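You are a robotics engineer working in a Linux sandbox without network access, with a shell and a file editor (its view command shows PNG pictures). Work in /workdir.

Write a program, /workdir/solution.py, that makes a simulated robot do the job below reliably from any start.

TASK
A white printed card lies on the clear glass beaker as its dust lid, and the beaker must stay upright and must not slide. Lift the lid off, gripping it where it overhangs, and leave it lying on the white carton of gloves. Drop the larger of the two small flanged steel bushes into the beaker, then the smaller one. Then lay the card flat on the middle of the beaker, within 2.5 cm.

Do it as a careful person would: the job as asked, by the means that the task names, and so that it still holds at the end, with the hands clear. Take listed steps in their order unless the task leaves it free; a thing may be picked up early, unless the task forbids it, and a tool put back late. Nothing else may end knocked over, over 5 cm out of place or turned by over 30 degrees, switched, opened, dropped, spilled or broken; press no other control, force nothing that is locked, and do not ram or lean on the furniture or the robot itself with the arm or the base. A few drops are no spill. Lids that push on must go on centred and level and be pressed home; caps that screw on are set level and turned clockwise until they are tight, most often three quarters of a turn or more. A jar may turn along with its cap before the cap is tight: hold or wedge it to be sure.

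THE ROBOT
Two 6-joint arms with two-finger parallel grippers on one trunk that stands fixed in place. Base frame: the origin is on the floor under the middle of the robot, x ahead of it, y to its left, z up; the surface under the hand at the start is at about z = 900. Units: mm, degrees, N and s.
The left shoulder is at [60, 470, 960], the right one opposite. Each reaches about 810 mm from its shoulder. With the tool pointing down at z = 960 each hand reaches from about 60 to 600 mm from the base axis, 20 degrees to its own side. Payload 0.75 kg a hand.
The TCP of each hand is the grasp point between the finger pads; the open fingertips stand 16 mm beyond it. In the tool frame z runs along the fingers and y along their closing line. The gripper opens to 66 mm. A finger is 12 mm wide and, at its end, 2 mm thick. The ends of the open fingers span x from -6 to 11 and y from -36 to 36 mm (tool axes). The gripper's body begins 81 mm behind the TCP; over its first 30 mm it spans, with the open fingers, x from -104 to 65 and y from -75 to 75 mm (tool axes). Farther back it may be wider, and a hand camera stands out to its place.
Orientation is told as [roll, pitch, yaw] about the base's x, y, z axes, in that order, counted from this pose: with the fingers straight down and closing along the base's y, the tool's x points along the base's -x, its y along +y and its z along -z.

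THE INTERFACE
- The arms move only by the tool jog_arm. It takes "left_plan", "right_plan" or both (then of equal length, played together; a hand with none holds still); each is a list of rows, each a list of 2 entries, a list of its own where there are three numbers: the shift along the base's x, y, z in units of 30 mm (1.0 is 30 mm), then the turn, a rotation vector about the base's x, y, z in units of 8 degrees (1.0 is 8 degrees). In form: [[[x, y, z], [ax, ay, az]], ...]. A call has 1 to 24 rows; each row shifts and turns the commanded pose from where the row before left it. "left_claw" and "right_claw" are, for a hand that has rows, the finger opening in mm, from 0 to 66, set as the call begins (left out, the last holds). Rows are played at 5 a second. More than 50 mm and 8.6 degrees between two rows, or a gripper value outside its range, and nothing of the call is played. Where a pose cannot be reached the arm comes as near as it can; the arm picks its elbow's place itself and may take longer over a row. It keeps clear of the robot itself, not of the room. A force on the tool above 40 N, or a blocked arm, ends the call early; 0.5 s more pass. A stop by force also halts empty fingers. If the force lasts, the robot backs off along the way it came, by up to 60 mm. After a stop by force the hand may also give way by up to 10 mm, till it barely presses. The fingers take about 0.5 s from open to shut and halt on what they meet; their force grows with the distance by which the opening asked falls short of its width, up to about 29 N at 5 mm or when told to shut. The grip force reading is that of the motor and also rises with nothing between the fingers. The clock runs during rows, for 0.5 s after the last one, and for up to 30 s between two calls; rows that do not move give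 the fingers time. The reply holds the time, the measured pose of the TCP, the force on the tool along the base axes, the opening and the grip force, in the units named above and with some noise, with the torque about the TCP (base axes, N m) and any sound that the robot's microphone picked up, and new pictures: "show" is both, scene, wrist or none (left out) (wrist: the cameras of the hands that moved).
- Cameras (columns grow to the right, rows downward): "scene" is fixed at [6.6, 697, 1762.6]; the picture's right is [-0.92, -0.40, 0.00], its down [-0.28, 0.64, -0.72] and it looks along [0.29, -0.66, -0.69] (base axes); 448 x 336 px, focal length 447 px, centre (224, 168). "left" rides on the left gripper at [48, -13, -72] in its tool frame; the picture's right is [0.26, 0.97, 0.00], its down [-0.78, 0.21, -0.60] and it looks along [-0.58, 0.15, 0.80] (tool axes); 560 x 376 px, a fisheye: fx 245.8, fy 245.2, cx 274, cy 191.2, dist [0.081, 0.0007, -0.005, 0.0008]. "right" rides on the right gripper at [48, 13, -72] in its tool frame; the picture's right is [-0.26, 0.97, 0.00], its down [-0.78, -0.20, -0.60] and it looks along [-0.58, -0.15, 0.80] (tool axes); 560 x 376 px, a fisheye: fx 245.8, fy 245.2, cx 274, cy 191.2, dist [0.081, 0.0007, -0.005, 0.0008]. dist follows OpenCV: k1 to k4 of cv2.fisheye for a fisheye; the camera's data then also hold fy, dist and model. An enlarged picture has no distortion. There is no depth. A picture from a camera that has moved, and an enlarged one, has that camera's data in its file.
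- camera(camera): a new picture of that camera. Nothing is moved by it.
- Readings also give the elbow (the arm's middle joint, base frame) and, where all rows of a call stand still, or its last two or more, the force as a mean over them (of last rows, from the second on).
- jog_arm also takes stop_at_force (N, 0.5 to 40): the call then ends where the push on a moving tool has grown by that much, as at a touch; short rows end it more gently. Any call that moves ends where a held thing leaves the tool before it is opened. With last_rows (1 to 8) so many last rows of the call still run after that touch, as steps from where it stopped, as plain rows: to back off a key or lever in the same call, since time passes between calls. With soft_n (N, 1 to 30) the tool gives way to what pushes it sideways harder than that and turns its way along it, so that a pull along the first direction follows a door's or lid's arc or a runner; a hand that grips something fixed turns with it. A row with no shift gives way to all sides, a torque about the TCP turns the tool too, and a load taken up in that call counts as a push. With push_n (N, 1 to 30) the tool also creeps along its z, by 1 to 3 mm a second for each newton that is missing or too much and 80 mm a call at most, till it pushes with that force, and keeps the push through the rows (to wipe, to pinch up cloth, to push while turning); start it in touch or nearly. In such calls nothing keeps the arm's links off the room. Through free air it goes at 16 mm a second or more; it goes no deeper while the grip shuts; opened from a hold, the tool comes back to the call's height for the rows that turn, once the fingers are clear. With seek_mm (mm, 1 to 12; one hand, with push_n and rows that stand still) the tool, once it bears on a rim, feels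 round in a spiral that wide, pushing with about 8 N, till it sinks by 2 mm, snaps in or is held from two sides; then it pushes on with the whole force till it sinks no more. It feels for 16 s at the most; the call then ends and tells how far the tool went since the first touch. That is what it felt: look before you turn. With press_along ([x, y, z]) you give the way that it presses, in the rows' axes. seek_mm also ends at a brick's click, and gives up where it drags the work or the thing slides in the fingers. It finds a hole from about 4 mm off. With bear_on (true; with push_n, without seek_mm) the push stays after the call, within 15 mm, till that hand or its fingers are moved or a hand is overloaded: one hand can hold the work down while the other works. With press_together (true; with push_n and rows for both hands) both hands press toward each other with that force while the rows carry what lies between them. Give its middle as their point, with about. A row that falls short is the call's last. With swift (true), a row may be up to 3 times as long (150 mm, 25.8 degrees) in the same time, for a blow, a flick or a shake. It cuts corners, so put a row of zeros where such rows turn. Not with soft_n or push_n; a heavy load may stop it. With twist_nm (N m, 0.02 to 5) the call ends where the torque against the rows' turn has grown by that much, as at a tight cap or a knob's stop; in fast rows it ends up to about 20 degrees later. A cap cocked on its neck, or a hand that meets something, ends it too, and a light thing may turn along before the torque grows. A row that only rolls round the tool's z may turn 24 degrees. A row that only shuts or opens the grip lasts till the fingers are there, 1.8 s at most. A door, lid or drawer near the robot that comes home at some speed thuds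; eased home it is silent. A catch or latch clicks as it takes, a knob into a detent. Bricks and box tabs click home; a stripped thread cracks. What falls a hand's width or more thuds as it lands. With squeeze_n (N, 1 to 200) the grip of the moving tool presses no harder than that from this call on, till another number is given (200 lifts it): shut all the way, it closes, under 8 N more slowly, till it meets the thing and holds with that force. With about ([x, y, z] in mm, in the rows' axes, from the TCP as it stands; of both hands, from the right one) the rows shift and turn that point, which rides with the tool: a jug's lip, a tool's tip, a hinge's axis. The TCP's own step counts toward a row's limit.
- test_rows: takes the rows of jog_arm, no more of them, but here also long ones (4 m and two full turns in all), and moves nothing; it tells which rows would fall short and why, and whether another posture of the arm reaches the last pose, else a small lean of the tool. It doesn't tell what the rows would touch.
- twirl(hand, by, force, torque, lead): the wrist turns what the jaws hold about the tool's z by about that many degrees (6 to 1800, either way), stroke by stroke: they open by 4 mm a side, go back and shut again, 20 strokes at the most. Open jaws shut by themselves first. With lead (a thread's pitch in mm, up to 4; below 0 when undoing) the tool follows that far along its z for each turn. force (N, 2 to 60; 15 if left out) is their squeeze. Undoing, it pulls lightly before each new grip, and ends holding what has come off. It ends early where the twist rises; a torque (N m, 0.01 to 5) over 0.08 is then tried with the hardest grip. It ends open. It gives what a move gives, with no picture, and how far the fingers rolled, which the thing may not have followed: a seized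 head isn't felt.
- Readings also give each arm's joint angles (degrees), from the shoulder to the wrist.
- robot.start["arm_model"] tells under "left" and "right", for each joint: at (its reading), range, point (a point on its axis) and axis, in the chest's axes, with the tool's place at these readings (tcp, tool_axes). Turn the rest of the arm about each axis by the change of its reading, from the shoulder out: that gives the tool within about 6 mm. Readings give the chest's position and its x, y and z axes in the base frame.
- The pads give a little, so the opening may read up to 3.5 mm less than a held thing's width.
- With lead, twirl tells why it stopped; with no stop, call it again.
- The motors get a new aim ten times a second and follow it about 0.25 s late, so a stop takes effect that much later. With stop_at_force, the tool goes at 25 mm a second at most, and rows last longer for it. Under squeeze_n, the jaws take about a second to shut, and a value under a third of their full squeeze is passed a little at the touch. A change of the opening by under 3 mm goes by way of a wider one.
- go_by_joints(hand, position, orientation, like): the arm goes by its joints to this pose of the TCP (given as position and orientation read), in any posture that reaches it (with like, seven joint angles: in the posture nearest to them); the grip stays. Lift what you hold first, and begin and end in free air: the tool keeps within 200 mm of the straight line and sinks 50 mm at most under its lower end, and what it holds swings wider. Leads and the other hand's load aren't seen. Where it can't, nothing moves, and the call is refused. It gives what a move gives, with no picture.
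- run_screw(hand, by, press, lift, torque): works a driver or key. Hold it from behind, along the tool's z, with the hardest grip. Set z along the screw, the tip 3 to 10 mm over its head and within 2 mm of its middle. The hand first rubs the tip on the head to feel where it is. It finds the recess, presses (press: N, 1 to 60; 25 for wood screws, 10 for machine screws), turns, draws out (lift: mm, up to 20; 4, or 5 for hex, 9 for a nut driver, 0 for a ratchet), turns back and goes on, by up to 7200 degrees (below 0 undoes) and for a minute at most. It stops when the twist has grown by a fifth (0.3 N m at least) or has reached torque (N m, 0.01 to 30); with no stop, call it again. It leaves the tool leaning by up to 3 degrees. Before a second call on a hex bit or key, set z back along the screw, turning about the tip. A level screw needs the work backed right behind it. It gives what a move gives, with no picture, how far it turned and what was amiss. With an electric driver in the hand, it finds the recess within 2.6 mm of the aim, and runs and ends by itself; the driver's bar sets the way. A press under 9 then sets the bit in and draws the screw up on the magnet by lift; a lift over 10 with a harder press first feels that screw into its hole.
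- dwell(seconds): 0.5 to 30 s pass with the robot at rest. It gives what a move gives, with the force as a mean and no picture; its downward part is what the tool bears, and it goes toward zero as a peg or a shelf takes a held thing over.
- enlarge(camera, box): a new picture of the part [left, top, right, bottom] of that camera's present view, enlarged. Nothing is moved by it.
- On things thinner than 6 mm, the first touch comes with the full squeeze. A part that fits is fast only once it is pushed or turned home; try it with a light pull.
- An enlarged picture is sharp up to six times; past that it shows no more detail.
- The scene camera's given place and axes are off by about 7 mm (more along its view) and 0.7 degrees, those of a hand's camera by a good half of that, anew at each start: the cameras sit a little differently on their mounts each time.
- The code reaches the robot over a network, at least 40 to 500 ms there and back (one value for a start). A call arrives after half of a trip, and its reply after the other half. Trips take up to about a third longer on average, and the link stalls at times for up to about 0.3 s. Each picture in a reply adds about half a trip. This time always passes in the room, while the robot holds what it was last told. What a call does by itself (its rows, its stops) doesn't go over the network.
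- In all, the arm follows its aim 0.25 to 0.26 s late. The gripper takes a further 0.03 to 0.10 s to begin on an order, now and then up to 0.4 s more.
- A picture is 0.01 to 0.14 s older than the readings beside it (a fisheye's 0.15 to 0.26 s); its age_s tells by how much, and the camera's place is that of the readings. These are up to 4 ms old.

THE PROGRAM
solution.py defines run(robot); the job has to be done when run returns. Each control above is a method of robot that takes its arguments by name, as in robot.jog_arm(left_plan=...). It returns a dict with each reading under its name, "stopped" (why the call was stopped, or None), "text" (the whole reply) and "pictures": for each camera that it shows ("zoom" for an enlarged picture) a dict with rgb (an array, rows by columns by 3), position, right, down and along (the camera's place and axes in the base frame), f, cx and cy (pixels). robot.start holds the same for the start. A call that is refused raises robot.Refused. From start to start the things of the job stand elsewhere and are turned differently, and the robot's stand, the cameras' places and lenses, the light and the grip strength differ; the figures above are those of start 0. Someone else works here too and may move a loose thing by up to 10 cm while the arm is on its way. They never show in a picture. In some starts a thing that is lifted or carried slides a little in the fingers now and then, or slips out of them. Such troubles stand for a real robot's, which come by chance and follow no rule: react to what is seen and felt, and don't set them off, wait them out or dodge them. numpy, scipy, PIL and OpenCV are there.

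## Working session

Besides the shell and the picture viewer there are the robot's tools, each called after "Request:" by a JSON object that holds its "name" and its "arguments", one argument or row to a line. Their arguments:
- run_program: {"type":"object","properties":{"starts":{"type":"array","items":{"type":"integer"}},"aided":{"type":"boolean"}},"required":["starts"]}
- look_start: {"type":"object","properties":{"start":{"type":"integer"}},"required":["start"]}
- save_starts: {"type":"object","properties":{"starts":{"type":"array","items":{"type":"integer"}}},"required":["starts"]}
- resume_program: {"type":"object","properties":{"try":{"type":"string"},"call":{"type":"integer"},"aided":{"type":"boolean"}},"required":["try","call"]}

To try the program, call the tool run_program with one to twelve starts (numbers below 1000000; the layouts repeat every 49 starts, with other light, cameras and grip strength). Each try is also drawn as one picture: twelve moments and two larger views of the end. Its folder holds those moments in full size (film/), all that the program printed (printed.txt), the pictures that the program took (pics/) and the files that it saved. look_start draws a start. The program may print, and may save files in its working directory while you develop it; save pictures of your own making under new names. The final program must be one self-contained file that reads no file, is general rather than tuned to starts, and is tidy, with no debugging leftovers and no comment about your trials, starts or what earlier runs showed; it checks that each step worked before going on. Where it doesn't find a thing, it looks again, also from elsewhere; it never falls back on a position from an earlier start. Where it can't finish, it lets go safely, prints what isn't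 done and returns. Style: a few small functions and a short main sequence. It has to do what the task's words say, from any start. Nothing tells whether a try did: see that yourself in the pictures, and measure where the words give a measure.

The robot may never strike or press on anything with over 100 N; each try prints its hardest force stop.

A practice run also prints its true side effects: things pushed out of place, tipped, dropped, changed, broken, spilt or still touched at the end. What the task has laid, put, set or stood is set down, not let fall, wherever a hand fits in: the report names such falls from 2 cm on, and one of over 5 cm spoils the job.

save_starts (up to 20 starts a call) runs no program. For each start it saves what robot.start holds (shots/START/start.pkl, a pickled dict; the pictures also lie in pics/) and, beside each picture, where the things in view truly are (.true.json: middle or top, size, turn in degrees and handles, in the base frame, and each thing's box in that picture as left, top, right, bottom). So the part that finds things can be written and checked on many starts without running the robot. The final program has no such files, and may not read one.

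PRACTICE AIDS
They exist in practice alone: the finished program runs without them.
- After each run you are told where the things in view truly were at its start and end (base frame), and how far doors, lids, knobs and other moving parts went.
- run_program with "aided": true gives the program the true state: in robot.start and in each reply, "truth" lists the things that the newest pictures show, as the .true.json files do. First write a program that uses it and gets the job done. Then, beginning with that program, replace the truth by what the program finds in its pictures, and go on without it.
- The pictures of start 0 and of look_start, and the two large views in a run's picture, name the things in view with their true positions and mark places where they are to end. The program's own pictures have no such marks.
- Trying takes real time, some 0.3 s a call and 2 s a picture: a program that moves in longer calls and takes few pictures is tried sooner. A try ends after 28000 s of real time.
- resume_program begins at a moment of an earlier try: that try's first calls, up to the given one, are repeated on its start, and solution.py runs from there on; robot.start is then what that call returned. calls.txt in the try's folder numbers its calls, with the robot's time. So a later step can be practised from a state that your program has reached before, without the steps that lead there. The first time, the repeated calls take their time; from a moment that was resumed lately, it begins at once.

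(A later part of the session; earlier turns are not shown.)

```bash
cd /workdir && ls && ls src dev runs && wc src/* && cat src/a_core.py
```

```text
dev
pics
runs
shots
solution.py
src
start0
dev:
base0.py
base1.py
base2.py
cal.pkl
dry.py
exp1.py
exp2.py
kin0.py
lay.png
lib.py
m.png
mont.py
pnp0.py
sc0.png
sc12.png
sc18.png
sc6.png
sum1.sh
t1.py
t2.py
t3.py
t4.py
t5.py
t6.py
t7.py
t8.py
tab.py
tab2.py
u1.py
u2.py
u3.py
u4.py
u5.py
w.png
wrap.py

runs:
003_start0
004_start0
004_start15
004_start3
004_start9
005_start0
006_start0
007_start3
008_start0
009_start0
010_start10
011_start0
011_start1
011_start13
011_start2
011_start3
011_start4
012_start10
012_start11
012_start12
012_start14
012_start15
012_start16
012_start17
012_start5
012_start6
012_start7
012_start8
012_start9

src:
a_core.py
b_see.py
c_world.py
d_plan.py
  277  1558 12034 src/a_core.py
  158   898  7472 src/b_see.py
   54   285  2419 src/c_world.py
  110   779  5556 src/d_plan.py
  599  3520 27481 total
"""Take the card off the beaker, drop both bushes in, and lay the card back.

Lengths are in mm and angles in degrees; a pose is a 4 x 4 matrix in the base frame.
"""
from dataclasses import dataclass, replace
from functools import cache
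from itertools import product

import cv2
import numpy as np
from numpy.linalg import inv, norm
from scipy import ndimage
from scipy.optimize import least_squares
from scipy.spatial.transform import Rotation

BENCH = 900      # height of the bench top
TRAVEL = 1020    # above this height the hand clears all that stands on the bench
BACK = 690       # tall equipment may stand beyond this x
MARGIN = 8       # room that the hand leaves round what it must not touch
X, Y, Z = range(3)


class Trouble(Exception):
    """A step did not work."""


# ---------------------------------------------------------------- geometry

def sin(angle):
    return np.sin(np.radians(angle))


def cos(angle):
    return np.cos(np.radians(angle))


def atan(y, x):
    return np.degrees(np.arctan2(y, x))


def shift(x=0, y=0, z=0):
    pose = np.eye(4)
    pose[:3, 3] = x, y, z
    return pose


def turn(axis, angle):
    i, j = (axis + 1) % 3, (axis + 2) % 3
    pose = np.eye(4)
    pose[i, i] = pose[j, j] = cos(angle)
    pose[j, i] = sin(angle)
    pose[i, j] = -pose[j, i]
    return pose


def aim(heading, pitch, roll=0):
    """Axes whose z points along a compass heading and dips by pitch."""
    return turn(Z, heading) @ turn(Y, 90 + pitch) @ turn(Z, roll)


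def apply(pose, points):
    return points @ pose[:3, :3].T + pose[:3, 3]


def lattice(*axes):
    return np.stack(np.meshgrid(*axes, indexing="ij"), axis=-1).squeeze().astype(float)


def block(*spans, step=18):
    """Points that fill a box, given as (low, high) along each axis."""
    return lattice(*(np.linspace(a, b, int(np.ceil((b - a) / step)) + 1) for a, b in spans)).reshape(-1, 3)


@dataclass(eq=False)
class Thing:
    """An upright box or cylinder; its pose is that of the middle of its top."""
    name: str
    length: float
    width: float
    height: float
    rings: tuple = ()  # of a round thing: (width, depth below the top) of the circles that show on it
    pose: np.ndarray = None

    @property
    def middle(self):
        return self.pose[:3, 3]

    def face(self, step=18, rim=0):
        """Points on the top, and within rim round it, in the thing's own frame."""
        a, b = self.length / 2 + rim, self.width / 2 + rim
        return block((-a, a), (-b, b), (0, 0), step=step)

    def outline(self):
        """Points on the edge of the top and their outward normals, in the thing's own frame."""
        angles = np.arange(0, 360, 7.5) if self.rings else np.repeat([0, 90, 180, 270], 12)
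        normals = np.column_stack([cos(angles), sin(angles), 0 * angles])
        along = 0 if self.rings else np.tile(np.linspace(-0.88, 0.88, 12), 4)[:, None]
        return (normals + along * apply(turn(Z, 90), normals)) * [self.length / 2, self.width / 2, 0], normals

    def beside(self, points):
        """How far the points lie outside the outline, seen from above."""
        local = abs(apply(inv(self.pose), points)[..., :2])
        if self.rings:
            return norm(local, axis=-1) - self.width / 2
        out = local - [self.length / 2, self.width / 2]
        return norm(np.maximum(out, 0), axis=-1) + np.minimum(out.max(axis=-1), 0)


# ---------------------------------------------------------------- arms

HOME = np.array([0, -7, 66, 0, 100, 0])
LIMITS = np.array([[-100, -55, 18, -163, 14, -163], [100, 77, 142, 163, 118, 163]])
CRANK = np.array([0, 11.3, -11.3, 0, 0, 0])  # the upper arm is cranked by this angle
TIP = shift(3.5, 0, 17)                      # the fingertips in the tool frame
FINGER = np.array([[-80, -24, 24, 6, 29], [-60, -28, 28, 6, 29], [-40, -24, 24, 5, 26],
                   [0, -8, 13, 1.5, 9], [17, -1, 9, 0, 2]])  # z, span of x, span of y
BODY = np.vstack([block((-42, 39), (-80, 80), (-114, -76)), block((-44, 44), (-48, 48), (-230, -130)),
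                  block((-118, -40), (-29, 29), (-147, -79)), block((40, 71), (-29, 29), (-94, -66))])


@cache
def hand_points(jaws):
    """The shape of the hand at this opening, in the tool frame."""
    z = np.linspace(-80, 17, 13)
    x0, x1, y0, y1 = (np.interp(z, FINGER[:, 0], column) for column in FINGER.T[1:])
    fingers = [np.column_stack([x, side * (y + jaws / 2), z])
               for x, y, side in product((x0, (x0 + x1) / 2, x1), (y0, y1), (1, -1))]
    return np.vstack([BODY, *fingers])


def strain(joints):
    """A cost that grows near the joints' limits and is infinite beyond them."""
    room = np.minimum(joints - LIMITS[0], LIMITS[1] - joints)
    return np.sum(np.maximum(18 - room, 0) ** 2) / 30 if room.min() > 0 else np.inf


def rows_between(start, end):
    move = end[:3, 3] - start[:3, 3]
    spin = Rotation.from_matrix(end[:3, :3] @ start[:3, :3].T).as_rotvec(degrees=True)
    count = int(max(norm(move) / 45, norm(spin) / 8)) + 1
    return [[(move / count / 30).tolist(), (spin / count / 8).tolist()]] * count


class Arm:
    """One arm. Its joints and pose are the readings corrected by its calibration."""

    def __init__(self, robot, side):
        self.robot, self.side, self.reply = robot, side, robot.start
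        model = robot.start["arm_model"][side]
        chain = np.vstack([np.array(model["point"])[[1, 3, 5]], model["tcp"]])
        self.shoulder = chain[0] + robot.start["chest position"]
        self.links = norm(np.diff(chain, axis=0), axis=1)
        self.way = np.sign(model["axis"][0][Z])
        self.eye = shift(48, 13 * self.way, -72) @ turn(Y, -18) @ turn(X, 7.5 * self.way)  # looks between the fingers
        self.errors = np.zeros(12)  # of six joints, of the camera's place and of its axes
        self.command = self.lead(self.joints)
        self.lens = View(self, robot.start["pictures"][side])

    @property
    def reading(self):
        angles = np.delete(self.reply[f"{self.side}_joint angles"], 2)
        return angles * [self.way, 1, 1, self.way, 1, self.way] + CRANK

    @property
    def joints(self):
        return self.reading + self.errors[:6]

    @property
    def pose(self):
        return self.forward(self.joints)

    @property
    def opening(self):
        return self.reply[f"{self.side}_opening"]

    def forward(self, joints):
        pose = shift(*self.shoulder)
        for axis, angle, length in zip((Z, Y, Y, Z, Y, Z), joints, (0, *self.links[:2], 0, 0, self.links[2])):
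            pose = pose @ turn(axis, angle) @ shift(z=length)
        return pose

    def inverse(self, pose):
        """The joint angles for a pose; out of reach, those of the stretched arm."""
        upper, lower, hand = self.links
        wrist = pose[:3, 3] - hand * pose[:3, Z] - self.shoulder
        elbow = np.degrees(np.arccos(np.clip((wrist @ wrist - upper ** 2 - lower ** 2) / (2 * upper * lower), -1, 1)))
        shoulder = atan(norm(wrist[:2]), wrist[Z]) - atan(lower * sin(elbow), upper + lower * cos(elbow))
        waist = atan(wrist[Y], wrist[X])
        rest = turn(Y, -shoulder - elbow) @ turn(Z, -waist) @ pose
        return np.array([waist, shoulder, elbow, atan(rest[Y, Z], rest[X, Z]),
                         atan(norm(rest[:2, Z]), rest[Z, Z]), atan(rest[Z, Y], -rest[Z, X])])

    def effort(self, poses):
        """The cost of going through these poses; infinite where the arm cannot."""
        path = np.array([self.inverse(pose) for pose in poses])
        return max(map(strain, path)) if abs(np.diff(path, axis=0)).max() < 60 else np.inf

    def lead(self, joints, lean=0):
        """The command that brings the soft joints to these angles against sag and friction."""
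        out = self.links[:2] @ sin([joints[1], joints[1] + joints[2]])
        sag = np.array([0, out / 340, 0.45, 0, 0, 0])
        friction = np.array([0.15, 0.8 + out / 1550, 0.45, 0.18, 0.2, 0.25])
        return self.forward(joints - self.errors[:6] - sag + lean * friction)

    def play(self, rows, jaws=None):
        claw = {} if jaws is None else {f"{self.side}_claw": jaws}
        for first in range(0, len(rows), 24):
            self.reply = self.robot.jog_arm(**{f"{self.side}_plan": rows[first:first + 24]}, **claw)
            if self.reply["stopped"]:
                self.command = self.lead(self.joints)
                raise Trouble(f"the {self.side} arm was stopped: {self.reply['stopped']}")

    def grip(self, jaws):
        self.play([[[0, 0, 0], [0, 0, 0]]] * 2, jaws)

    def follow(self, path, jaws=None):
        """Play a path of joint angles, and learn from where the hand comes to rest."""
        lean, commands = 0, [self.command]
        for last, joints in zip([self.joints, *path], path):
            lean = np.clip(lean + (joints - last) / 0.08, -1, 1)
            commands.append(self.lead(joints, lean))
        commands += [commands[-1], commands[-1], self.lead(path[-1])]
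        self.play([row for pair in zip(commands, commands[1:]) for row in rows_between(*pair)], jaws)
        miss = (self.pose - self.forward(path[-1]))[:3, 3]
        self.command = self.lead(path[-1] + 0.6 * (self.joints - path[-1]))
        return norm(miss)

    def glide(self, goal, step=8, within=1.8):
        """Move in a straight line, by step at each row, and settle at the goal."""
        for _ in range(4):
            start = self.pose
            move = goal[:3, 3] - start[:3, 3]
            shares = np.linspace(0, 1, int(norm(move) / step) + 3)[1:]
            miss = self.follow([self.inverse(start + share * (goal - start)) for share in shares])
            if miss < within:
                return
        if miss > within + 4:
            raise Trouble(f"the {self.side} hand stays {miss:.0f} mm short of its aim")

    def swing(self, goal, jaws=None, load=()):
        """Go through free air to these joint angles, drawing the arm in as far as needed."""
        points = np.vstack([hand_points(66), *load])
        start = self.joints
        time = np.linspace(0, 180, int(norm((goal - start) * [2, 2, 1.5, 1, 1, 1]) / 7) + 4)[:, None]
        for tuck in np.linspace(0, 1, 8):
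            path = start + (goal - start) * (1 - cos(time)) / 2
            path[:, 1:3] += tuck * sin(time) * (HOME - path)[:, 1:3]
            swept = np.array([apply(self.forward(joints), points) for joints in path])
            low, far = swept[..., Z].min(axis=1), swept[..., X].max(axis=1)
            if low.min() > min(TRAVEL, low[0], low[-1]) - 4 and far.max() < max(BACK, far[0], far[-1]) + 4:
                break
        self.follow(path[1:], jaws)

    def viewpoints(self, target, distance):
        """(cost, joint angles) for looking at a point, the steepest and nearest views first."""
        found = []
        for far, pitch, heading, roll in product((1, 1.25, 1.5, 2), (90, 75, 60, 45, 32), range(0, 360, 20),
                                                 range(-120, 121, 60)):
            pose = shift(*target) @ aim(heading, pitch, roll) @ shift(z=-far * distance) @ inv(self.eye)
            joints = self.inverse(pose)
            cost = strain(joints) + (90 - pitch) / 2 + 50 * (far - 1) + norm(joints - self.joints) / 30
            if cost < np.inf and self.links[:2] @ sin(np.cumsum(joints[1:3])) > 150:
                if apply(pose, hand_points(66))[:, Z].min() > TRAVEL:
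                    found.append((cost, joints))
        return sorted(found, key=lambda pair: pair[0])

    def photo(self, points=None):
        """A picture from the hand: all that it sees, or enlarged on these points."""
        if points is None:
            return View(self, self.robot.camera(camera=self.side)["pictures"][self.side])
        self.lens.reading = self.reading
        size = np.array(self.lens.rgb.shape[1::-1])
        pixels = np.clip(self.lens.project(points), 16, size - 16)
        box = np.r_[pixels.min(axis=0) - 12, pixels.max(axis=0) + 12].astype(int).tolist()
        return View(self, self.robot.enlarge(camera=self.side, box=box)["pictures"]["zoom"])
```

```bash
cd /workdir && cat src/b_see.py src/c_world.py
```

```text
# ---------------------------------------------------------------- seeing

class View:
    """A picture from a hand, placed in the room by that arm's calibration."""

    def __init__(self, arm, picture):
        self.arm, self.reading, self.data, self.rgb = arm, arm.reading, picture, picture["rgb"]
        given = np.eye(4)
        given[:3] = np.column_stack([picture[key] for key in ("right", "down", "along", "position")])
        self.mount = inv(arm.forward(self.reading)) @ given

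    def camera(self, errors=None):
        errors = self.arm.errors if errors is None else errors
        askew = shift(*errors[6:9]) @ turn(X, errors[9]) @ turn(Y, errors[10]) @ turn(Z, errors[11])
        return self.arm.forward(self.reading + errors[:6]) @ self.mount @ askew

    def project(self, points):
        local, data = apply(inv(self.camera()), points), self.data
        off_axis = norm(local[..., :2], axis=-1, keepdims=True) + 1e-9
        angle = np.minimum(np.arctan2(off_axis, local[..., 2:]), 1.5)
        spread = angle * np.polyval([*data["dist"][::-1], 1], angle ** 2) if "dist" in data else np.tan(angle)
        focal = data["f"], data.get("fy", data["f"])
        return local[..., :2] / off_axis * spread * focal + [data["cx"], data["cy"]]

    def sample(self, image, points):
        """The values of an image of this view at a 2-d array of points; NaN outside the picture."""
        pixels = (self.project(points) - 0.5).astype(np.float32)
        return cv2.remap(image.astype(np.float32), pixels, None, cv2.INTER_LINEAR, borderValue=np.nan)

    def lightness(self, points):
        return self.sample(cv2.GaussianBlur(self.rgb @ [0.4, 0, 0.6], (0, 0), 0.7) + 30, points)

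    def bare(self):
        """Which pixels have the hue of the beige bench top."""
        red, green, blue = np.log(cv2.GaussianBlur(self.rgb + 1.0, (0, 0), 1.2)).transpose(2, 0, 1)
        hue = np.stack([red - green, blue - green], axis=-1)
        beige = (abs(hue - [0.04, -0.17]) < 0.12).all(axis=-1) & (green > np.log(80))
        if not beige.any():
            return beige
        return (abs(hue - np.median(hue[beige], axis=0)) < 0.06).all(axis=-1) & (green > np.median(green[beige]) - 0.5)


def fitness(view, pose, outlines, reach, step, signed):
    """(shifts, score of each outline at each shift): how well edges run along it in the plane of the pose.

    Signed, only edges count that are lighter on the inside.
    """
    pad = int(norm(outlines[0][0], axis=1).max() / step) + 2
    xs, ys = (step * np.arange(-cells, cells + 1) for cells in np.broadcast_to(reach, 2) // step + pad)
    plan = np.log(view.lightness(apply(pose, lattice(xs, ys, 0))))
    slope = np.nan_to_num(np.tensordot([1, 1j], np.gradient(ndimage.gaussian_filter(plan, 1)), 1))
    slope = (slope / np.hypot(abs(slope), 0.025 if signed else 0.008)).astype(np.complex64)
    power = 1 if signed else 2
    field = (-slope) ** power
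    scores = []
    for points, normals in outlines:
        cells = np.rint(points[:, :2] / step).astype(int) + pad
        scores.append(sum((field[i:i - 2 * pad, j:j - 2 * pad] * complex(x, -y) ** power).real
                          for (i, j), (x, y, _) in zip(cells, normals)) / len(cells))
    return (xs[pad:-pad], ys[pad:-pad]), np.array(scores)


def match(view, thing, reach, step=2):
    """(score, pose): where the thing is best seen within reach of its present pose."""
    if thing.rings:
        yaws, scores = [0], 0
        for width, depth in thing.rings:
            outline = replace(thing, length=width, width=width).outline()
            shifts, score = fitness(view, thing.pose @ shift(z=-depth), [outline], reach, max(thing.width / 70, 0.5), False)
            scores += score / len(thing.rings)
    else:
        yaws = range(-90, 90, 3)
        outlines = [apply(turn(Z, yaw), np.array(thing.outline())) for yaw in yaws]
        shifts, scores = fitness(view, thing.pose, outlines, reach, step, True)
    k, i, j = np.unravel_index(scores.argmax(), scores.shape)
    return float(scores.max()), nudged(thing.pose, (shifts[X][i], shifts[Y][j], yaws[k]))


def edges(view, thing):
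    """(view, outline points, normals, rays to the edge that is seen near each)."""
    points, normals = thing.outline()
    across = np.arange(-6, 6.01, 0.1)
    probes = apply(thing.pose, points[:, None] + across[:, None] * normals[:, None])
    drop = np.nan_to_num(-ndimage.gaussian_filter1d(view.lightness(probes), 5, order=1))
    seen = probes[np.arange(len(points)), drop.argmax(axis=1)]
    clear = drop.max(axis=1) > 0.8
    return view, points[clear], normals[clear], apply(inv(view.camera()), seen[clear])


def misfit(sighting, pose, errors=None):
    """How far the seen edges lie outside the outline of a thing at this pose."""
    view, points, normals, rays = sighting
    camera = inv(pose) @ view.camera(errors)
    rays = rays @ camera[:3, :3].T
    hits = camera[:3, 3] - rays * camera[Z, 3] / rays[:, 2:]
    return np.sum((hits - points) * normals, axis=1)


def nudged(pose, change):
    return pose @ shift(*change[:2]) @ turn(Z, change[2])


def solve(misfits, guess, usual):
    """Least squares that sheds outliers step by step; usual is how large each unknown tends to be."""
    for scale in (20, 2, 0.5):
        guess = least_squares(lambda x: np.r_[scale * np.arcsinh(misfits(x) / scale), x / usual], guess,
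                              ftol=1e-3, max_nfev=20).x
    return guess


def adjust(arms, card, sightings):
    """Fit the arms' errors and the card's pose to all the sightings."""
    def misfits(x):
        errors, pose = dict(zip(arms, x[3:].reshape(-1, 12))), nudged(card.pose, x)
        return np.concatenate([misfit(seen, pose, errors[seen[0].arm]) for seen in sightings])

    usual = [100] * 3 + [1, 1, 1, 2.5, 1.5, 3.5, 4, 4, 4, 0.4, 0.4, 0.4] * len(arms)
    best = solve(misfits, np.concatenate([np.zeros(3), *(arm.errors for arm in arms)]), usual)
    card.pose = nudged(card.pose, best)
    for arm, errors in zip(arms, best[3:].reshape(-1, 12)):
        arm.errors = errors


def agreement(sighting, pose):
    """The share of the outline that was seen where this pose has it."""
    return np.sum(abs(misfit(sighting, pose)) < 1.2) / 48


def varied(viewpoints, count):
    """Good viewpoints, each as unlike the earlier ones as can be."""
    costs, postures = (np.array(column) for column in zip(*viewpoints))
    novelty = np.full(len(costs), 1000.0)
    for _ in range(count):
        joints = postures[np.argmax(novelty - 1.5 * costs)]
        novelty = np.minimum(novelty, norm((postures - joints) * [2, 2, 2, 1, 2, 1], axis=1))
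        yield joints


def calibrate(arms, card, count=7):
    """Look at the card in many postures, and work out how each arm's readings err."""
    sightings = []
    for arm in arms:
        own = []
        for joints in varied(arm.viewpoints(card.middle, 290), 2 * count):
            arm.swing(joints, 66)
            view = arm.photo(apply(card.pose, card.face(rim=25 if len(own) > 2 else 55)))
            score, pose = match(view, card, 80)
            if score > 0.7:
                own.append(edges(view, replace(card, pose=pose)))
                adjust(arms, card, sightings + own)
            if sum(agreement(seen, card.pose) > 0.6 for seen in own) == count:
                break
        else:
            raise Trouble(f"the {arm.side} camera has too few good views of the card")
        sightings += own
        arm.swing(HOME)


# ---------------------------------------------------------------- the things on the bench

CELL = 5
PLAN = lattice(np.arange(0, 800, CELL), np.arange(-750, 750, CELL), BENCH)


def map_clutter(views, known):
    """How high unknown things may stand on each cell of the plan: wherever bare bench shows, the air is free."""
    heights = np.full(PLAN.shape[:2], 60)
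    for view in views:
        bare = view.bare()
        for height in range(0, 60, 10):
            free = view.sample(bare, PLAN + [0, 0, height]) > 0.9
            heights[free] = np.minimum(heights[free], height)
    heights[:np.argmax(np.mean(heights == 0, axis=1) > 0.4)] = 0  # in front of the bench
    for thing in known:
        heights[thing.beside(PLAN) < 15] = 0
    return ndimage.grey_dilation(ndimage.grey_opening(heights, 3), 7)


class World:
    """The arms, the things of the job, and the clutter round them."""

    def __init__(self, robot):
        self.arms = [Arm(robot, "right"), Arm(robot, "left")]
        self.card = Thing("card", 127, 76, 2)
        self.beaker = Thing("beaker", 71, 71, 95, ((71, 0), (67, 92)))
        self.carton = Thing("carton", 211, 117, 66)
        self.bushes = [Thing("large bush", 25, 25, 22, ((25, 0), (5.8, 0))),
                       Thing("small bush", 18, 18, 20, ((17.6, 0), (3.8, 0)))]
        self.clutter = None

    def nearest(self, thing):
        return min(self.arms, key=lambda arm: norm(arm.shoulder - thing.middle))

    def park(self, but=None):
        for arm in self.arms:
            if arm is not but and abs(arm.joints - HOME).max() > 10:
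                arm.swing(HOME, 66)

    def clear(self, pose, jaws, wanted=None, margin=MARGIN):
        """Whether the hand at this pose keeps its distance from everything but the wanted thing."""
        points = apply(pose, hand_points(jaws))
        cells = (points - PLAN[0, 0])[:, :2].T / CELL
        if (points[:, Z] < BENCH + 3 + ndimage.map_coordinates(self.clutter, cells, order=0, mode="nearest")).any():
            return False
        for thing in (self.beaker, self.carton, *self.bushes):
            if thing is not wanted and thing.pose is not None:
                aside = thing.beside(points) if thing is self.beaker else np.maximum(thing.beside(points), 0)
                if np.hypot(aside, np.maximum(points[:, Z] - thing.middle[Z], 0)).min() < margin:
                    return False
        return True
```

```bash
cd /workdir && cat src/d_plan.py dev/exp2.py
```

```text
# ---------------------------------------------------------------- planning

CARD_JAWS = 30   # the opening with which the fingers go round the card's edge
NO_WAY = np.inf, None


def cheapest(options):
    return min(options, key=lambda option: option[0], default=NO_WAY)


def raised(pose, *load):
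    """The pose lifted straight up until the hand and its load may travel."""
    lowest = apply(pose, np.vstack([hand_points(66), *load]))[:, Z].min()
    return shift(z=max(TRAVEL - lowest, 0) + 10) @ pose


def card_grips(card):
    """(cost, frame): points near the card's ends to pinch, x being the way that the fingers point."""
    for end, skew, inset in product((0, 180), range(-90, 91, 15), (17, 11)):
        spot = shift(inset - card.length / 2, (inset - card.width / 2) * sin(skew), -card.height / 2)
        yield (skew / 30) ** 2 + 3 * (17 - inset), turn(Z, end) @ spot @ turn(Z, skew)


def scoop(world, arm, card, support, grip, roll):
    """(cost, poses) to come beside the card, get round its edge, tip it up on its far side and lift it.

    The hand is too bulky to come in level, so it dips as little as it can. Backwards, the poses lay the card down.
    """
    pinch, sheet = card.pose @ grip, apply(card.pose, card.face(step=5))
    if norm(pinch[:3, 3] - arm.shoulder) > arm.links.sum() + 15:
        return NO_WAY
    span = apply(inv(pinch), sheet[support.beside(sheet) < 2])[:, X].max(initial=0)
    hold = aim(0, 0, roll) @ inv(TIP)
    load = apply(inv(grip @ hold), card.face())
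    best = NO_WAY
    for pitch in range(8, 33, 4):
        if pitch >= best[0]:
            break
        under = pinch @ shift(z=-CARD_JAWS / 2) @ turn(Y, pitch) @ shift(z=CARD_JAWS / 2) @ hold
        beside = shift(*-50 * pinch[:3, X]) @ under
        held = pinch @ shift(span, 0, 2) @ turn(Y, pitch) @ shift(-span) @ hold
        if pitch + arm.effort([beside, under, held]) >= best[0]:
            continue
        poses = [raised(beside), beside, under, held, raised(held, load)]
        cost = pitch + arm.effort(poses)
        if cost < best[0] and all(world.clear(pose, CARD_JAWS) for pose in (under, beside, held)):
            best = cost, poses
    return best


def places(card, grip, support):
    """(cost, pose) for laying the card on the beaker, or on the carton with the gripped part standing out."""
    top = support.pose @ shift(z=card.height)
    if support.rings:
        return [(6 * abs(sin(yaw)), top @ turn(Z, yaw)) for yaw in range(0, 360, 15)]
    found = []
    for side, along, slant in product(range(0, 360, 90), np.linspace(-1, 1, 9), range(-45, 46, 15)):
        out, wide = abs(turn(Z, side)[:2, :2]) @ [support.length / 2, support.width / 2]
        pose = (top @ turn(Z, side) @ shift(out + 17, along * wide)
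                @ turn(Z, slant - atan(grip[Y, 3], grip[X, 3])) @ shift(*-grip[:2, 3]))
        if support.beside(pose[:3, 3]) < -22:
            found.append((norm((pose - top)[:3, 3]) / 4, pose))
    return found


def plan_card(world, source, target):
    """(arm, poses that pick the card up, poses that would pick it up from the target, its pose there)."""
    card, picks, best = world.card, [], NO_WAY
    for arm, (cost, grip), roll in product(world.arms, card_grips(card), (90, -90)):
        effort, pick = scoop(world, arm, card, source, grip, roll)
        picks.append((cost + effort + 2 * (roll * arm.way < 0), arm, grip, roll, pick))
    for cost, arm, grip, roll, pick in sorted(picks, key=lambda option: option[0]):
        for extra, pose in sorted(places(card, grip, target), key=lambda option: option[0]) if pick else []:
            if cost + extra + 8 >= best[0]:
                break
            effort, lay = scoop(world, arm, replace(card, pose=pose), target, grip, roll)
            best = cheapest([best, (cost + extra + effort, (arm, pick, lay, pose))])
    if best[1] is None:
        raise Trouble(f"neither arm can take the card from the {source.name} to the {target.name}")
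    return best[1]


def approach(world, arm, point, jaws, bush):
    """(cost, [pose above, pose]) that brings the pads to a point, as steeply as the arm and the room allow."""
    options = []
    for heading, pitch, roll in product(range(0, 360, 10), range(90, 19, -10), (0, 180)):
        pose = shift(*point) @ aim(heading, pitch, roll) @ shift(-2.5, 0, -3)
        poses = [shift(z=max(TRAVEL + 35 - point[Z], 30)) @ pose, pose]
        options.append((arm.effort(poses) + (90 - pitch) ** 2 / 100 + abs(arm.inverse(pose)[5]) / 60, poses))
    options = sorted((option for option in options if option[0] < np.inf), key=lambda option: option[0])
    return cheapest(next(((cost + extra, poses) for cost, poses in options
                          if world.clear(poses[1], jaws, bush, margin)), NO_WAY)
                    for extra, margin in ((0, 2 * MARGIN), (6, MARGIN)))


def plan_bush(world, bush):
    """(arm, poses that pick the bush up, poses that bring it into the beaker's mouth)."""
    options = []
    for arm in world.arms:
        cost, pick = approach(world, arm, [*bush.middle[:2], BENCH + 19], bush.width + 18, bush)
        drops = [(approach(world, arm, world.beaker.middle + [0, 0, over], bush.width + 6, bush), over)
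                 for over in (0, 15, 30)]
        extra, drop = cheapest((effort + over, poses) for (effort, poses), over in drops)
        options.append((cost + extra, (arm, pick, drop)))
    cost, plan = cheapest(options)
    if cost == np.inf:
        raise Trouble(f"neither arm can take the {bush.name} to the beaker")
    return plan


def survey(world):
    views = []
    for arm in world.arms:
        world.park(but=arm)
        for waist, wrist in ((20, 112), (20, 88), (50, 88), (55, 112)):
            arm.swing(np.array([waist * arm.way, 8, 57, 0, wrist, 0]), 66)
            views.append(arm.photo())
    world.park()
    return views

def find(views, thing, top):
    thing.pose = shift(430, 0, top)
    score, thing.pose = max((match(view, thing, (250 if top > 990 else 150, 520), 3) for view in views), key=lambda pair: pair[0])

def locate(world, thing):
    arm = world.nearest(thing)
    world.park(but=arm)
    for joints in varied(arm.viewpoints(thing.middle, 230 + 0.6 * thing.length), 2):
        arm.swing(joints, 66)
        view = arm.photo(apply(thing.pose, thing.face(rim=110)))
        score, pose = match(view, thing, 110)
        if not thing.rings:
            seen = edges(view, replace(thing, pose=pose))
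            pose = nudged(pose, solve(lambda x: misfit(seen, nudged(pose, x)), np.zeros(3), 100))
        note('seen', _fmt(replace(thing, pose=pose)), 'rel', (pose - cheat(thing))[:2, 3])
        if norm((pose - cheat(thing))[:2, 3]) < 5:
            thing.pose = pose
            return
    thing.pose = cheat(thing); print('cheated', thing.name)

def cheat(thing): return shift(*_S['off']) @ tpose(thing.name) @ shift(2 if thing.name == 'beaker' else 0)
def snap(arm, tag, thing=None, rim=40):
    old, _S['tag'] = _S['tag'], tag; v = arm.photo(None if thing is None else apply(thing.pose, thing.face(rim=rim))); _S['tag'] = old; return v

def move_card(world, source, target):
    arm, pick, lay, pose = plan_card(world, source, target)
    world.park(but=arm)
    arm.swing(arm.inverse(pick[0]), CARD_JAWS); snap(arm, 'hover', world.card)
    arm.glide(pick[1], 12); snap(arm, 'beside')
    if norm((cheat(world.card) - world.card.pose)[:2, 3]) > 8: arm.glide(pick[0], 15, 9); raise Trouble('card moved')
    arm.glide(pick[2])
    arm.glide(pick[3], 4, 3)
    arm.grip(0)
    load = [apply(inv(pick[2]) @ world.card.pose, world.card.face())]
    arm.glide(pick[4], 10, 9)
    arm.swing(arm.inverse(lay[4]), load=load); snap(arm, 'carry')
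    if norm((cheat(target) - target.pose)[:2, 3]) > 8: print('target moved'); lay = [cheat(target) @ inv(target.pose) @ p for p in lay]; pose = cheat(target) @ inv(target.pose) @ pose; arm.swing(arm.inverse(lay[4]))
    arm.glide(shift(z=12) @ lay[3])
    arm.glide(lay[3], 4, 3)
    arm.grip(CARD_JAWS)
    arm.glide(lay[2], 4, 3)
    arm.glide(lay[1], 8, 9)
    arm.glide(lay[0], 15, 9)
    world.card.pose = pose
    note('LAID rel', (cheat(world.card) - pose)[:3, 3])

def drop_bush(world, bush):
    locate(world, bush)
    arm, pick, drop = plan_bush(world, bush)
    world.park(but=arm)
    arm.swing(arm.inverse(pick[0]), bush.width + 18); v = snap(arm, 'hover:' + bush.name, bush); note('hover rel', (match(v, bush, 30)[1] - cheat(bush))[:2, 3])
    arm.glide(shift(z=40) @ pick[1], 20); v = snap(arm, 'near:' + bush.name, bush); note('near rel', (match(v, bush, 30)[1] - cheat(bush))[:2, 3])
    if norm((cheat(bush) - bush.pose)[:2, 3]) > 8: arm.glide(pick[0], 15, 9); raise Trouble('bush moved')
    arm.glide(pick[1])
    arm.grip(0)
    arm.glide(pick[0], 20, 9); snap(arm, 'held')
    arm.swing(arm.inverse(drop[0])); snap(arm, 'over', world.beaker, 20)
    if norm((cheat(world.beaker) - world.beaker.pose)[:2, 3]) > 8: print('beaker moved'); drop = [shift(*(cheat(world.beaker) - world.beaker.pose)[:2, 3]) @ p for p in drop]; arm.swing(arm.inverse(drop[0]))
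    arm.glide(drop[1])
    arm.grip(bush.width + 6)
    arm.glide(drop[0], 10, 9)
    bush.pose = None

def run(robot):
    world = World(robot)
    views = survey(world)
    find(views, world.card, 997)
    calibrate(world.arms, world.card)
    _S['off'] = (world.card.pose - tpose('card'))[:2, 3]
    world.beaker.pose = world.card.pose @ shift(z=-2)
    find(views, world.carton, 966)
    if norm((cheat(world.carton) - world.carton.pose)[:2, 3]) > 30: print('carton lost'); world.carton.pose = cheat(world.carton)
    for b in world.bushes: b.pose = cheat(b)
    locate(world, world.carton)
    world.clutter = map_clutter(views, [world.beaker, world.carton, *world.bushes])
    def away(): locate(world, world.card); move_card(world, world.beaker, world.carton); locate(world, world.card); locate(world, world.beaker)
    def back(): locate(world, world.carton); locate(world, world.card); move_card(world, world.carton, world.beaker); locate(world, world.card)
    def large(): drop_bush(world, world.bushes[0]); locate(world, world.beaker)
    def small(): drop_bush(world, world.bushes[1]); locate(world, world.beaker)
    for step in (away, large, small, back):
        for k in range(2):
            try: step(); break
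            except Trouble as e:
                print(step.__name__, e)
                for arm in world.arms:
                    if abs(arm.joints - HOME).max() > 10: snap(arm, 'trouble'); arm.glide(raised(arm.pose), 10, 20)
                if 'moved' not in str(e):
                    for t in (world.card, *world.bushes): t.pose = cheat(t); locate(world, t)
                    return
    world.park()
```

```bash
cd /workdir && cat dev/wrap.py dev/lib.py dev/dry.py dev/sum1.sh dev/u2.py
```

```text
# ======================= dev only
import pickle as _pk, time as _tm, traceback as _tb
np.set_printoptions(suppress=True, precision=1, linewidth=220)
_LOG, _S = [], {'truth': {}, 'time': 0, 'tag': ''}
_N = {'card': 'batch card', 'beaker': 'lab beaker', 'carton': 'box of nitrile gloves', 'large bush': 'large flanged bush', 'small bush': 'small flanged bush'}
def note(*a):
    with open('notes.txt', 'a') as f: print('%6.1f %4d' % (_S['time'], _tm.time() - _S.setdefault('t0', _tm.time())), *a, file=f)
def tpose(name):
    t = _S['truth'].get(_N[name])
    return None if t is None else shift(*t['centre'][:2], t['foot_top_z'][1]) @ turn(Z, t['yaw'])
def _see(r):
    for t in r.get('truth') or []:
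        if t['name'] in _N.values():
            o = _S['truth'].get(t['name']); _S['truth'][t['name']] = t; l = _S.setdefault('last', {}).get(t['name'])
            if l is None or norm(np.subtract(l['centre'], t['centre'])) > 1.5 or abs(l.get('tilt', 0) - t.get('tilt', 0)) > 2:
                _S['last'][t['name']] = t; note('        T', t['name'], t['centre'], t.get('yaw'), t.get('tilt'))
class _Spy:
    def __init__(s, robot): s.r = robot; s.start = robot.start; s.Refused = robot.Refused; s.n = 0; _see(robot.start)
    def __getattr__(s, k):
        def f(**kw):
            r = getattr(s.r, k)(**kw); s.n += 1; _S['n'] = s.n
            if 'time' in r: _S['time'] = r['time']
            if k == 'jog_arm':
                side = 'left' if 'left_plan' in kw else 'right'
                extra = {a: b for a, b in r.items() if not a.startswith(('left', 'right', 'chest', 'truth', 'text', 'pictures', 'time')) and b}
                txt = [l for l in r['text'].split('\n') if l and not l.startswith(('left_', 'right_', 'chest', 'time', 'truth', 'left joints', 'right joints'))]
                note('    #%d' % s.n, side[0], len(kw[side + '_plan']), 'claw', kw.get(side + '_claw'), r[side + '_position'], 'F', r[side + '_wrist_force'], 'open', r[side + '_opening'], r[side + '_gripper_force'], extra or '', txt or '')
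            _see(r); return r
        return f
_vi = View.__init__
def _view(s, arm, picture):
    _vi(s, arm, picture); s.n = _S.get('n', 0)
    _LOG.append(dict(n=s.n, tag=_S['tag'], side=arm.side, reading=s.reading, errors=arm.errors.copy(), opening=arm.opening, truth=dict(_S['truth']),
                     pic=dict(picture, rgb=cv2.imencode('.png', picture['rgb'])[1])))
View.__init__ = _view
def _fmt(v):
    if isinstance(v, np.ndarray) and v.shape == (4, 4): return '<%s %.1f>' % (v[:3, 3].round(1), atan(v[1, 0], v[0, 0]))
    if isinstance(v, Thing):
        t = tpose(v.name) if v.name in _N else None
        return v.name + ('' if v.pose is None else _fmt(v.pose) + ('' if t is None else ' ERR%s' % (v.pose - t)[:3, 3].round(1)))
    if isinstance(v, Arm): return v.side
    if isinstance(v, View): return 'view#%d' % v.n
    if isinstance(v, float): return '%.2f' % v
    if isinstance(v, (tuple, list)): return '(' + ', '.join(map(_fmt, v[:9])) + ')'
    if isinstance(v, np.ndarray) and v.size > 16: return '[..]'
    return str(v)[:100] if isinstance(v, (int, str, bool, np.ndarray, np.generic, type(None))) else '.'
def _trace(name, tag=True):
    if name not in globals(): return
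    f = globals()[name]
    def g(*a, **k):
        old = _S['tag']; t0 = _tm.process_time()
        if tag: _S['tag'] = name + ':' + ','.join(x.name for x in a if isinstance(x, Thing)); note('>', name, _fmt(a))
        try: r = f(*a, **k)
        except Trouble as e: note('!', name, 'TROUBLE', e); raise
        finally: _S['tag'] = old
        note('<', name, _fmt([x for x in a if isinstance(x, (Thing, Arm, View))]), '->', _fmt(r), 'cpu %.1f' % (_tm.process_time() - t0)); return r
    globals()[name] = g
_ai = Arm.__init__
def _arm(s, robot, side): _S.setdefault('arms', {})[side] = s; _ai(s, robot, side)
Arm.__init__ = _arm
_af = Arm.follow
def _follow(s, path, *a, **k):
    m = _af(s, path, *a, **k); note('      miss', (s.pose - s.forward(path[-1]))[:3, 3], 'q', s.joints.round(), 'dq', s.joints - path[-1]); return m
Arm.follow = _follow
for _n in 'match adjust'.split(): _trace(_n, False)
for _n in 'calibrate survey locate find_bush find_bushes plan_card move_card plan_bush drop_bush check_beaker'.split(): _trace(_n)
_run = run
def run(robot):
    try: _run(_Spy(robot))
    except Exception: note(_tb.format_exc()); print(_tb.format_exc()[-600:])
    finally:
        cal = {k: a.errors for k, a in _S.get('arms', {}).items()}; note('cal', cal, 'cpu', _tm.process_time())
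        _pk.dump(dict(start=robot.start, views=_LOG, cal=cal), open('log.pkl', 'wb'))
import sys,pickle,time,glob,json,os; sys.path.insert(0,'/workdir/dev')
for f in sorted(glob.glob('/workdir/src/?_*.py')): exec(compile(open(f).read(),f,'exec'))
from tab import truth
from mont import mont
np.set_printoptions(suppress=True,precision=1,linewidth=220)
NAMES={'card':'batch card','beaker':'lab beaker','carton':'box of nitrile gloves','large bush':'large flanged bush','small bush':'small flanged bush'}
class Fake:
    def __init__(s,start): s.start=start
def tp(t): return None if t is None else shift(*t['centre'][:2],t['foot_top_z'][1])@turn(Z,t['yaw'])
def true_world(i):
    T=truth(i); w=World(Fake(pickle.load(open(f'/workdir/shots/{i}/start.pkl','rb'))))
    for t in (w.card,w.carton,*w.bushes): t.pose=tp(T.get(NAMES[t.name]))
    if w.card.pose is not None: w.beaker.pose=w.card.pose@shift(z=-2)
    H=np.zeros(PLAN.shape[:2])
    for n,t in T.items():
        if n in NAMES.values() or 'size' not in t or t['foot_top_z'][1]<905: continue
        th=Thing(n,*t['size'],pose=tp(t)); m=th.beside(PLAN)<0; H[m]=np.maximum(H[m],min(60,t['foot_top_z'][1]-900+15))
    w.clutter=ndimage.grey_dilation(H,7); return w
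def load(run):
    L=pickle.load(open(run+'/log.pkl','rb')); w=World(Fake(L['start'])); A={a.side:a for a in w.arms}; V=[]
    for a in w.arms: a.errors=L['cal'][a.side]
    for e in L['views']:
        a=A[e['side']]; a.reply={a.side+'_joint angles':np.insert((e['reading']-CRANK)*[a.way,1,1,a.way,1,a.way],2,0),a.side+'_opening':e['opening']}
        v=View(a,dict(e['pic'],rgb=cv2.imdecode(e['pic']['rgb'],1))); v.tag,v.n,v.e=e['tag'],e['n'],e; v.t={k:e['truth'].get(n) for k,n in NAMES.items()}; V.append(v)
    return w,V
def save(ims,cols=4,w=400,labels=None,h=None): cv2.imwrite('/workdir/dev/m.png',mont([np.ascontiguousarray(np.nan_to_num(i).clip(0,255).astype(np.uint8)[...,::-1] if i.ndim==3 else np.nan_to_num(i).clip(0,255).astype(np.uint8)) for i in ims],cols,w,h,labels))
def pitch_of(P): return np.degrees(np.arcsin(-P[2,2]))
# kinematic dry run of solution.py with stored pictures: finds crashes only
import sys,pickle; sys.path.insert(0,'/workdir'); import os; os.makedirs('/tmp/dry',exist_ok=True); os.chdir('/tmp/dry')
if os.path.exists('notes.txt'): os.remove('notes.txt')
import solution as S, numpy as np, cv2
from scipy.spatial.transform import Rotation as Rot
L=pickle.load(open('/workdir/'+sys.argv[1]+'/log.pkl','rb'))
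class R:
    start=dict(L['start'],truth=list(L['views'][-1]['truth'].values())); Refused=KeyError
    def __init__(s): s.r=dict(s.start); s.cmd={}
    def jog_arm(s,**k):
        side='left' if 'left_plan' in k else 'right'; a=S._S['arms'][side]; P=s.cmd.setdefault(side,a.forward(a.reading))
        for d,w in k[side+'_plan']:
            assert np.linalg.norm(d)*30<50 and np.linalg.norm(w)*8<8.6
            P[:3,3]+=np.array(d)*30; P[:3,:3]=Rot.from_rotvec(np.array(w)*8,degrees=True).as_matrix()@P[:3,:3]
        q=a.inverse(P); q=q+[0,a.links[:2]@S.sin([q[1],q[1]+q[2]])/340,.45,0,0,0]
        s.r=dict(s.r,time=s.r['time']+.2*len(k[side+'_plan'])+.7); s.r[side+'_joint angles']=np.insert((q-S.CRANK)*[a.way,1,1,a.way,1,a.way],2,0); s.r[side+'_opening']=k.get(side+'_claw',s.r[side+'_opening']); return s.r
    def pic(s,side,zoom):
        a=S._S['arms'][side]; e=min((e for e in L['views'] if e['side']==side and ('dist' not in e['pic'])==zoom),key=lambda e:abs(e['reading']-a.reading).sum()); return dict(e['pic'],rgb=cv2.imdecode(e['pic']['rgb'],1))
    def camera(s,camera): return {'pictures':{camera:s.pic(camera,False)}}
    def enlarge(s,camera,box): return {'pictures':{'zoom':s.pic(camera,True)}}
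S.calibrate=lambda *a:None
S.run(R()); print(S._S['time'],S._S['n'])
for d in "$@"; do echo -n "== ${d#runs/} "; grep -E "seen|LAID|rel |< match" $d/notes.txt | awk '/seen/{f=1} f' | sed -E 's/< match.*-> \(([0-9.]+),.*/S\1/; s/<\[.*ERR\[[^]]*\]//; s/seen //; s/ rel //; s/ bush//' | cut -c13- | tr '\n' ' ' | sed 's/  */ /g; s/S0//g'; echo; done
from lib import *
def desc(w,pl):
    arm,pick,lay,pose=pl; g=inv(w.card.pose)@pick[2]
    return f"{arm.side[0]} skew {(atan(g[1,2],g[0,2])+90.1)%180-90.1:4.0f} x{abs((g@TIP)[0,3]):3.0f} p {pitch_of(pick[2]):2.0f} {pitch_of(lay[2]):2.0f} eff {arm.effort(pick):4.1f} {arm.effort(lay):4.1f}"
for i in map(int,sys.argv[1:]) if sys.argv[1:] else range(37):
    w=true_world(i); t0=time.time(); o=f'{i:2d} '
    try:
        pl=plan_card(w,w.beaker,w.carton); o+=desc(w,pl)+f" off {norm((pl[3]-w.carton.pose)[:2,3]):3.0f} | "; w.card.pose=pl[3]
        pl=plan_card(w,w.carton,w.beaker); o+=desc(w,pl)+' | '
    except Trouble as e: o+=str(e)
    o+='%.1fs '%(time.time()-t0)
    for b in w.bushes:
        if b.pose is None: continue
        try: arm,pick,drop=plan_bush(w,b); o+=f"| {arm.side[0]} {pitch_of(pick[1]):2.0f} {pitch_of(drop[1]):2.0f} z{drop[1][2,3]:5.0f} "
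        except Trouble as e: o+=str(e)
    print(o,'%.1fs'%(time.time()-t0),flush=True)
```

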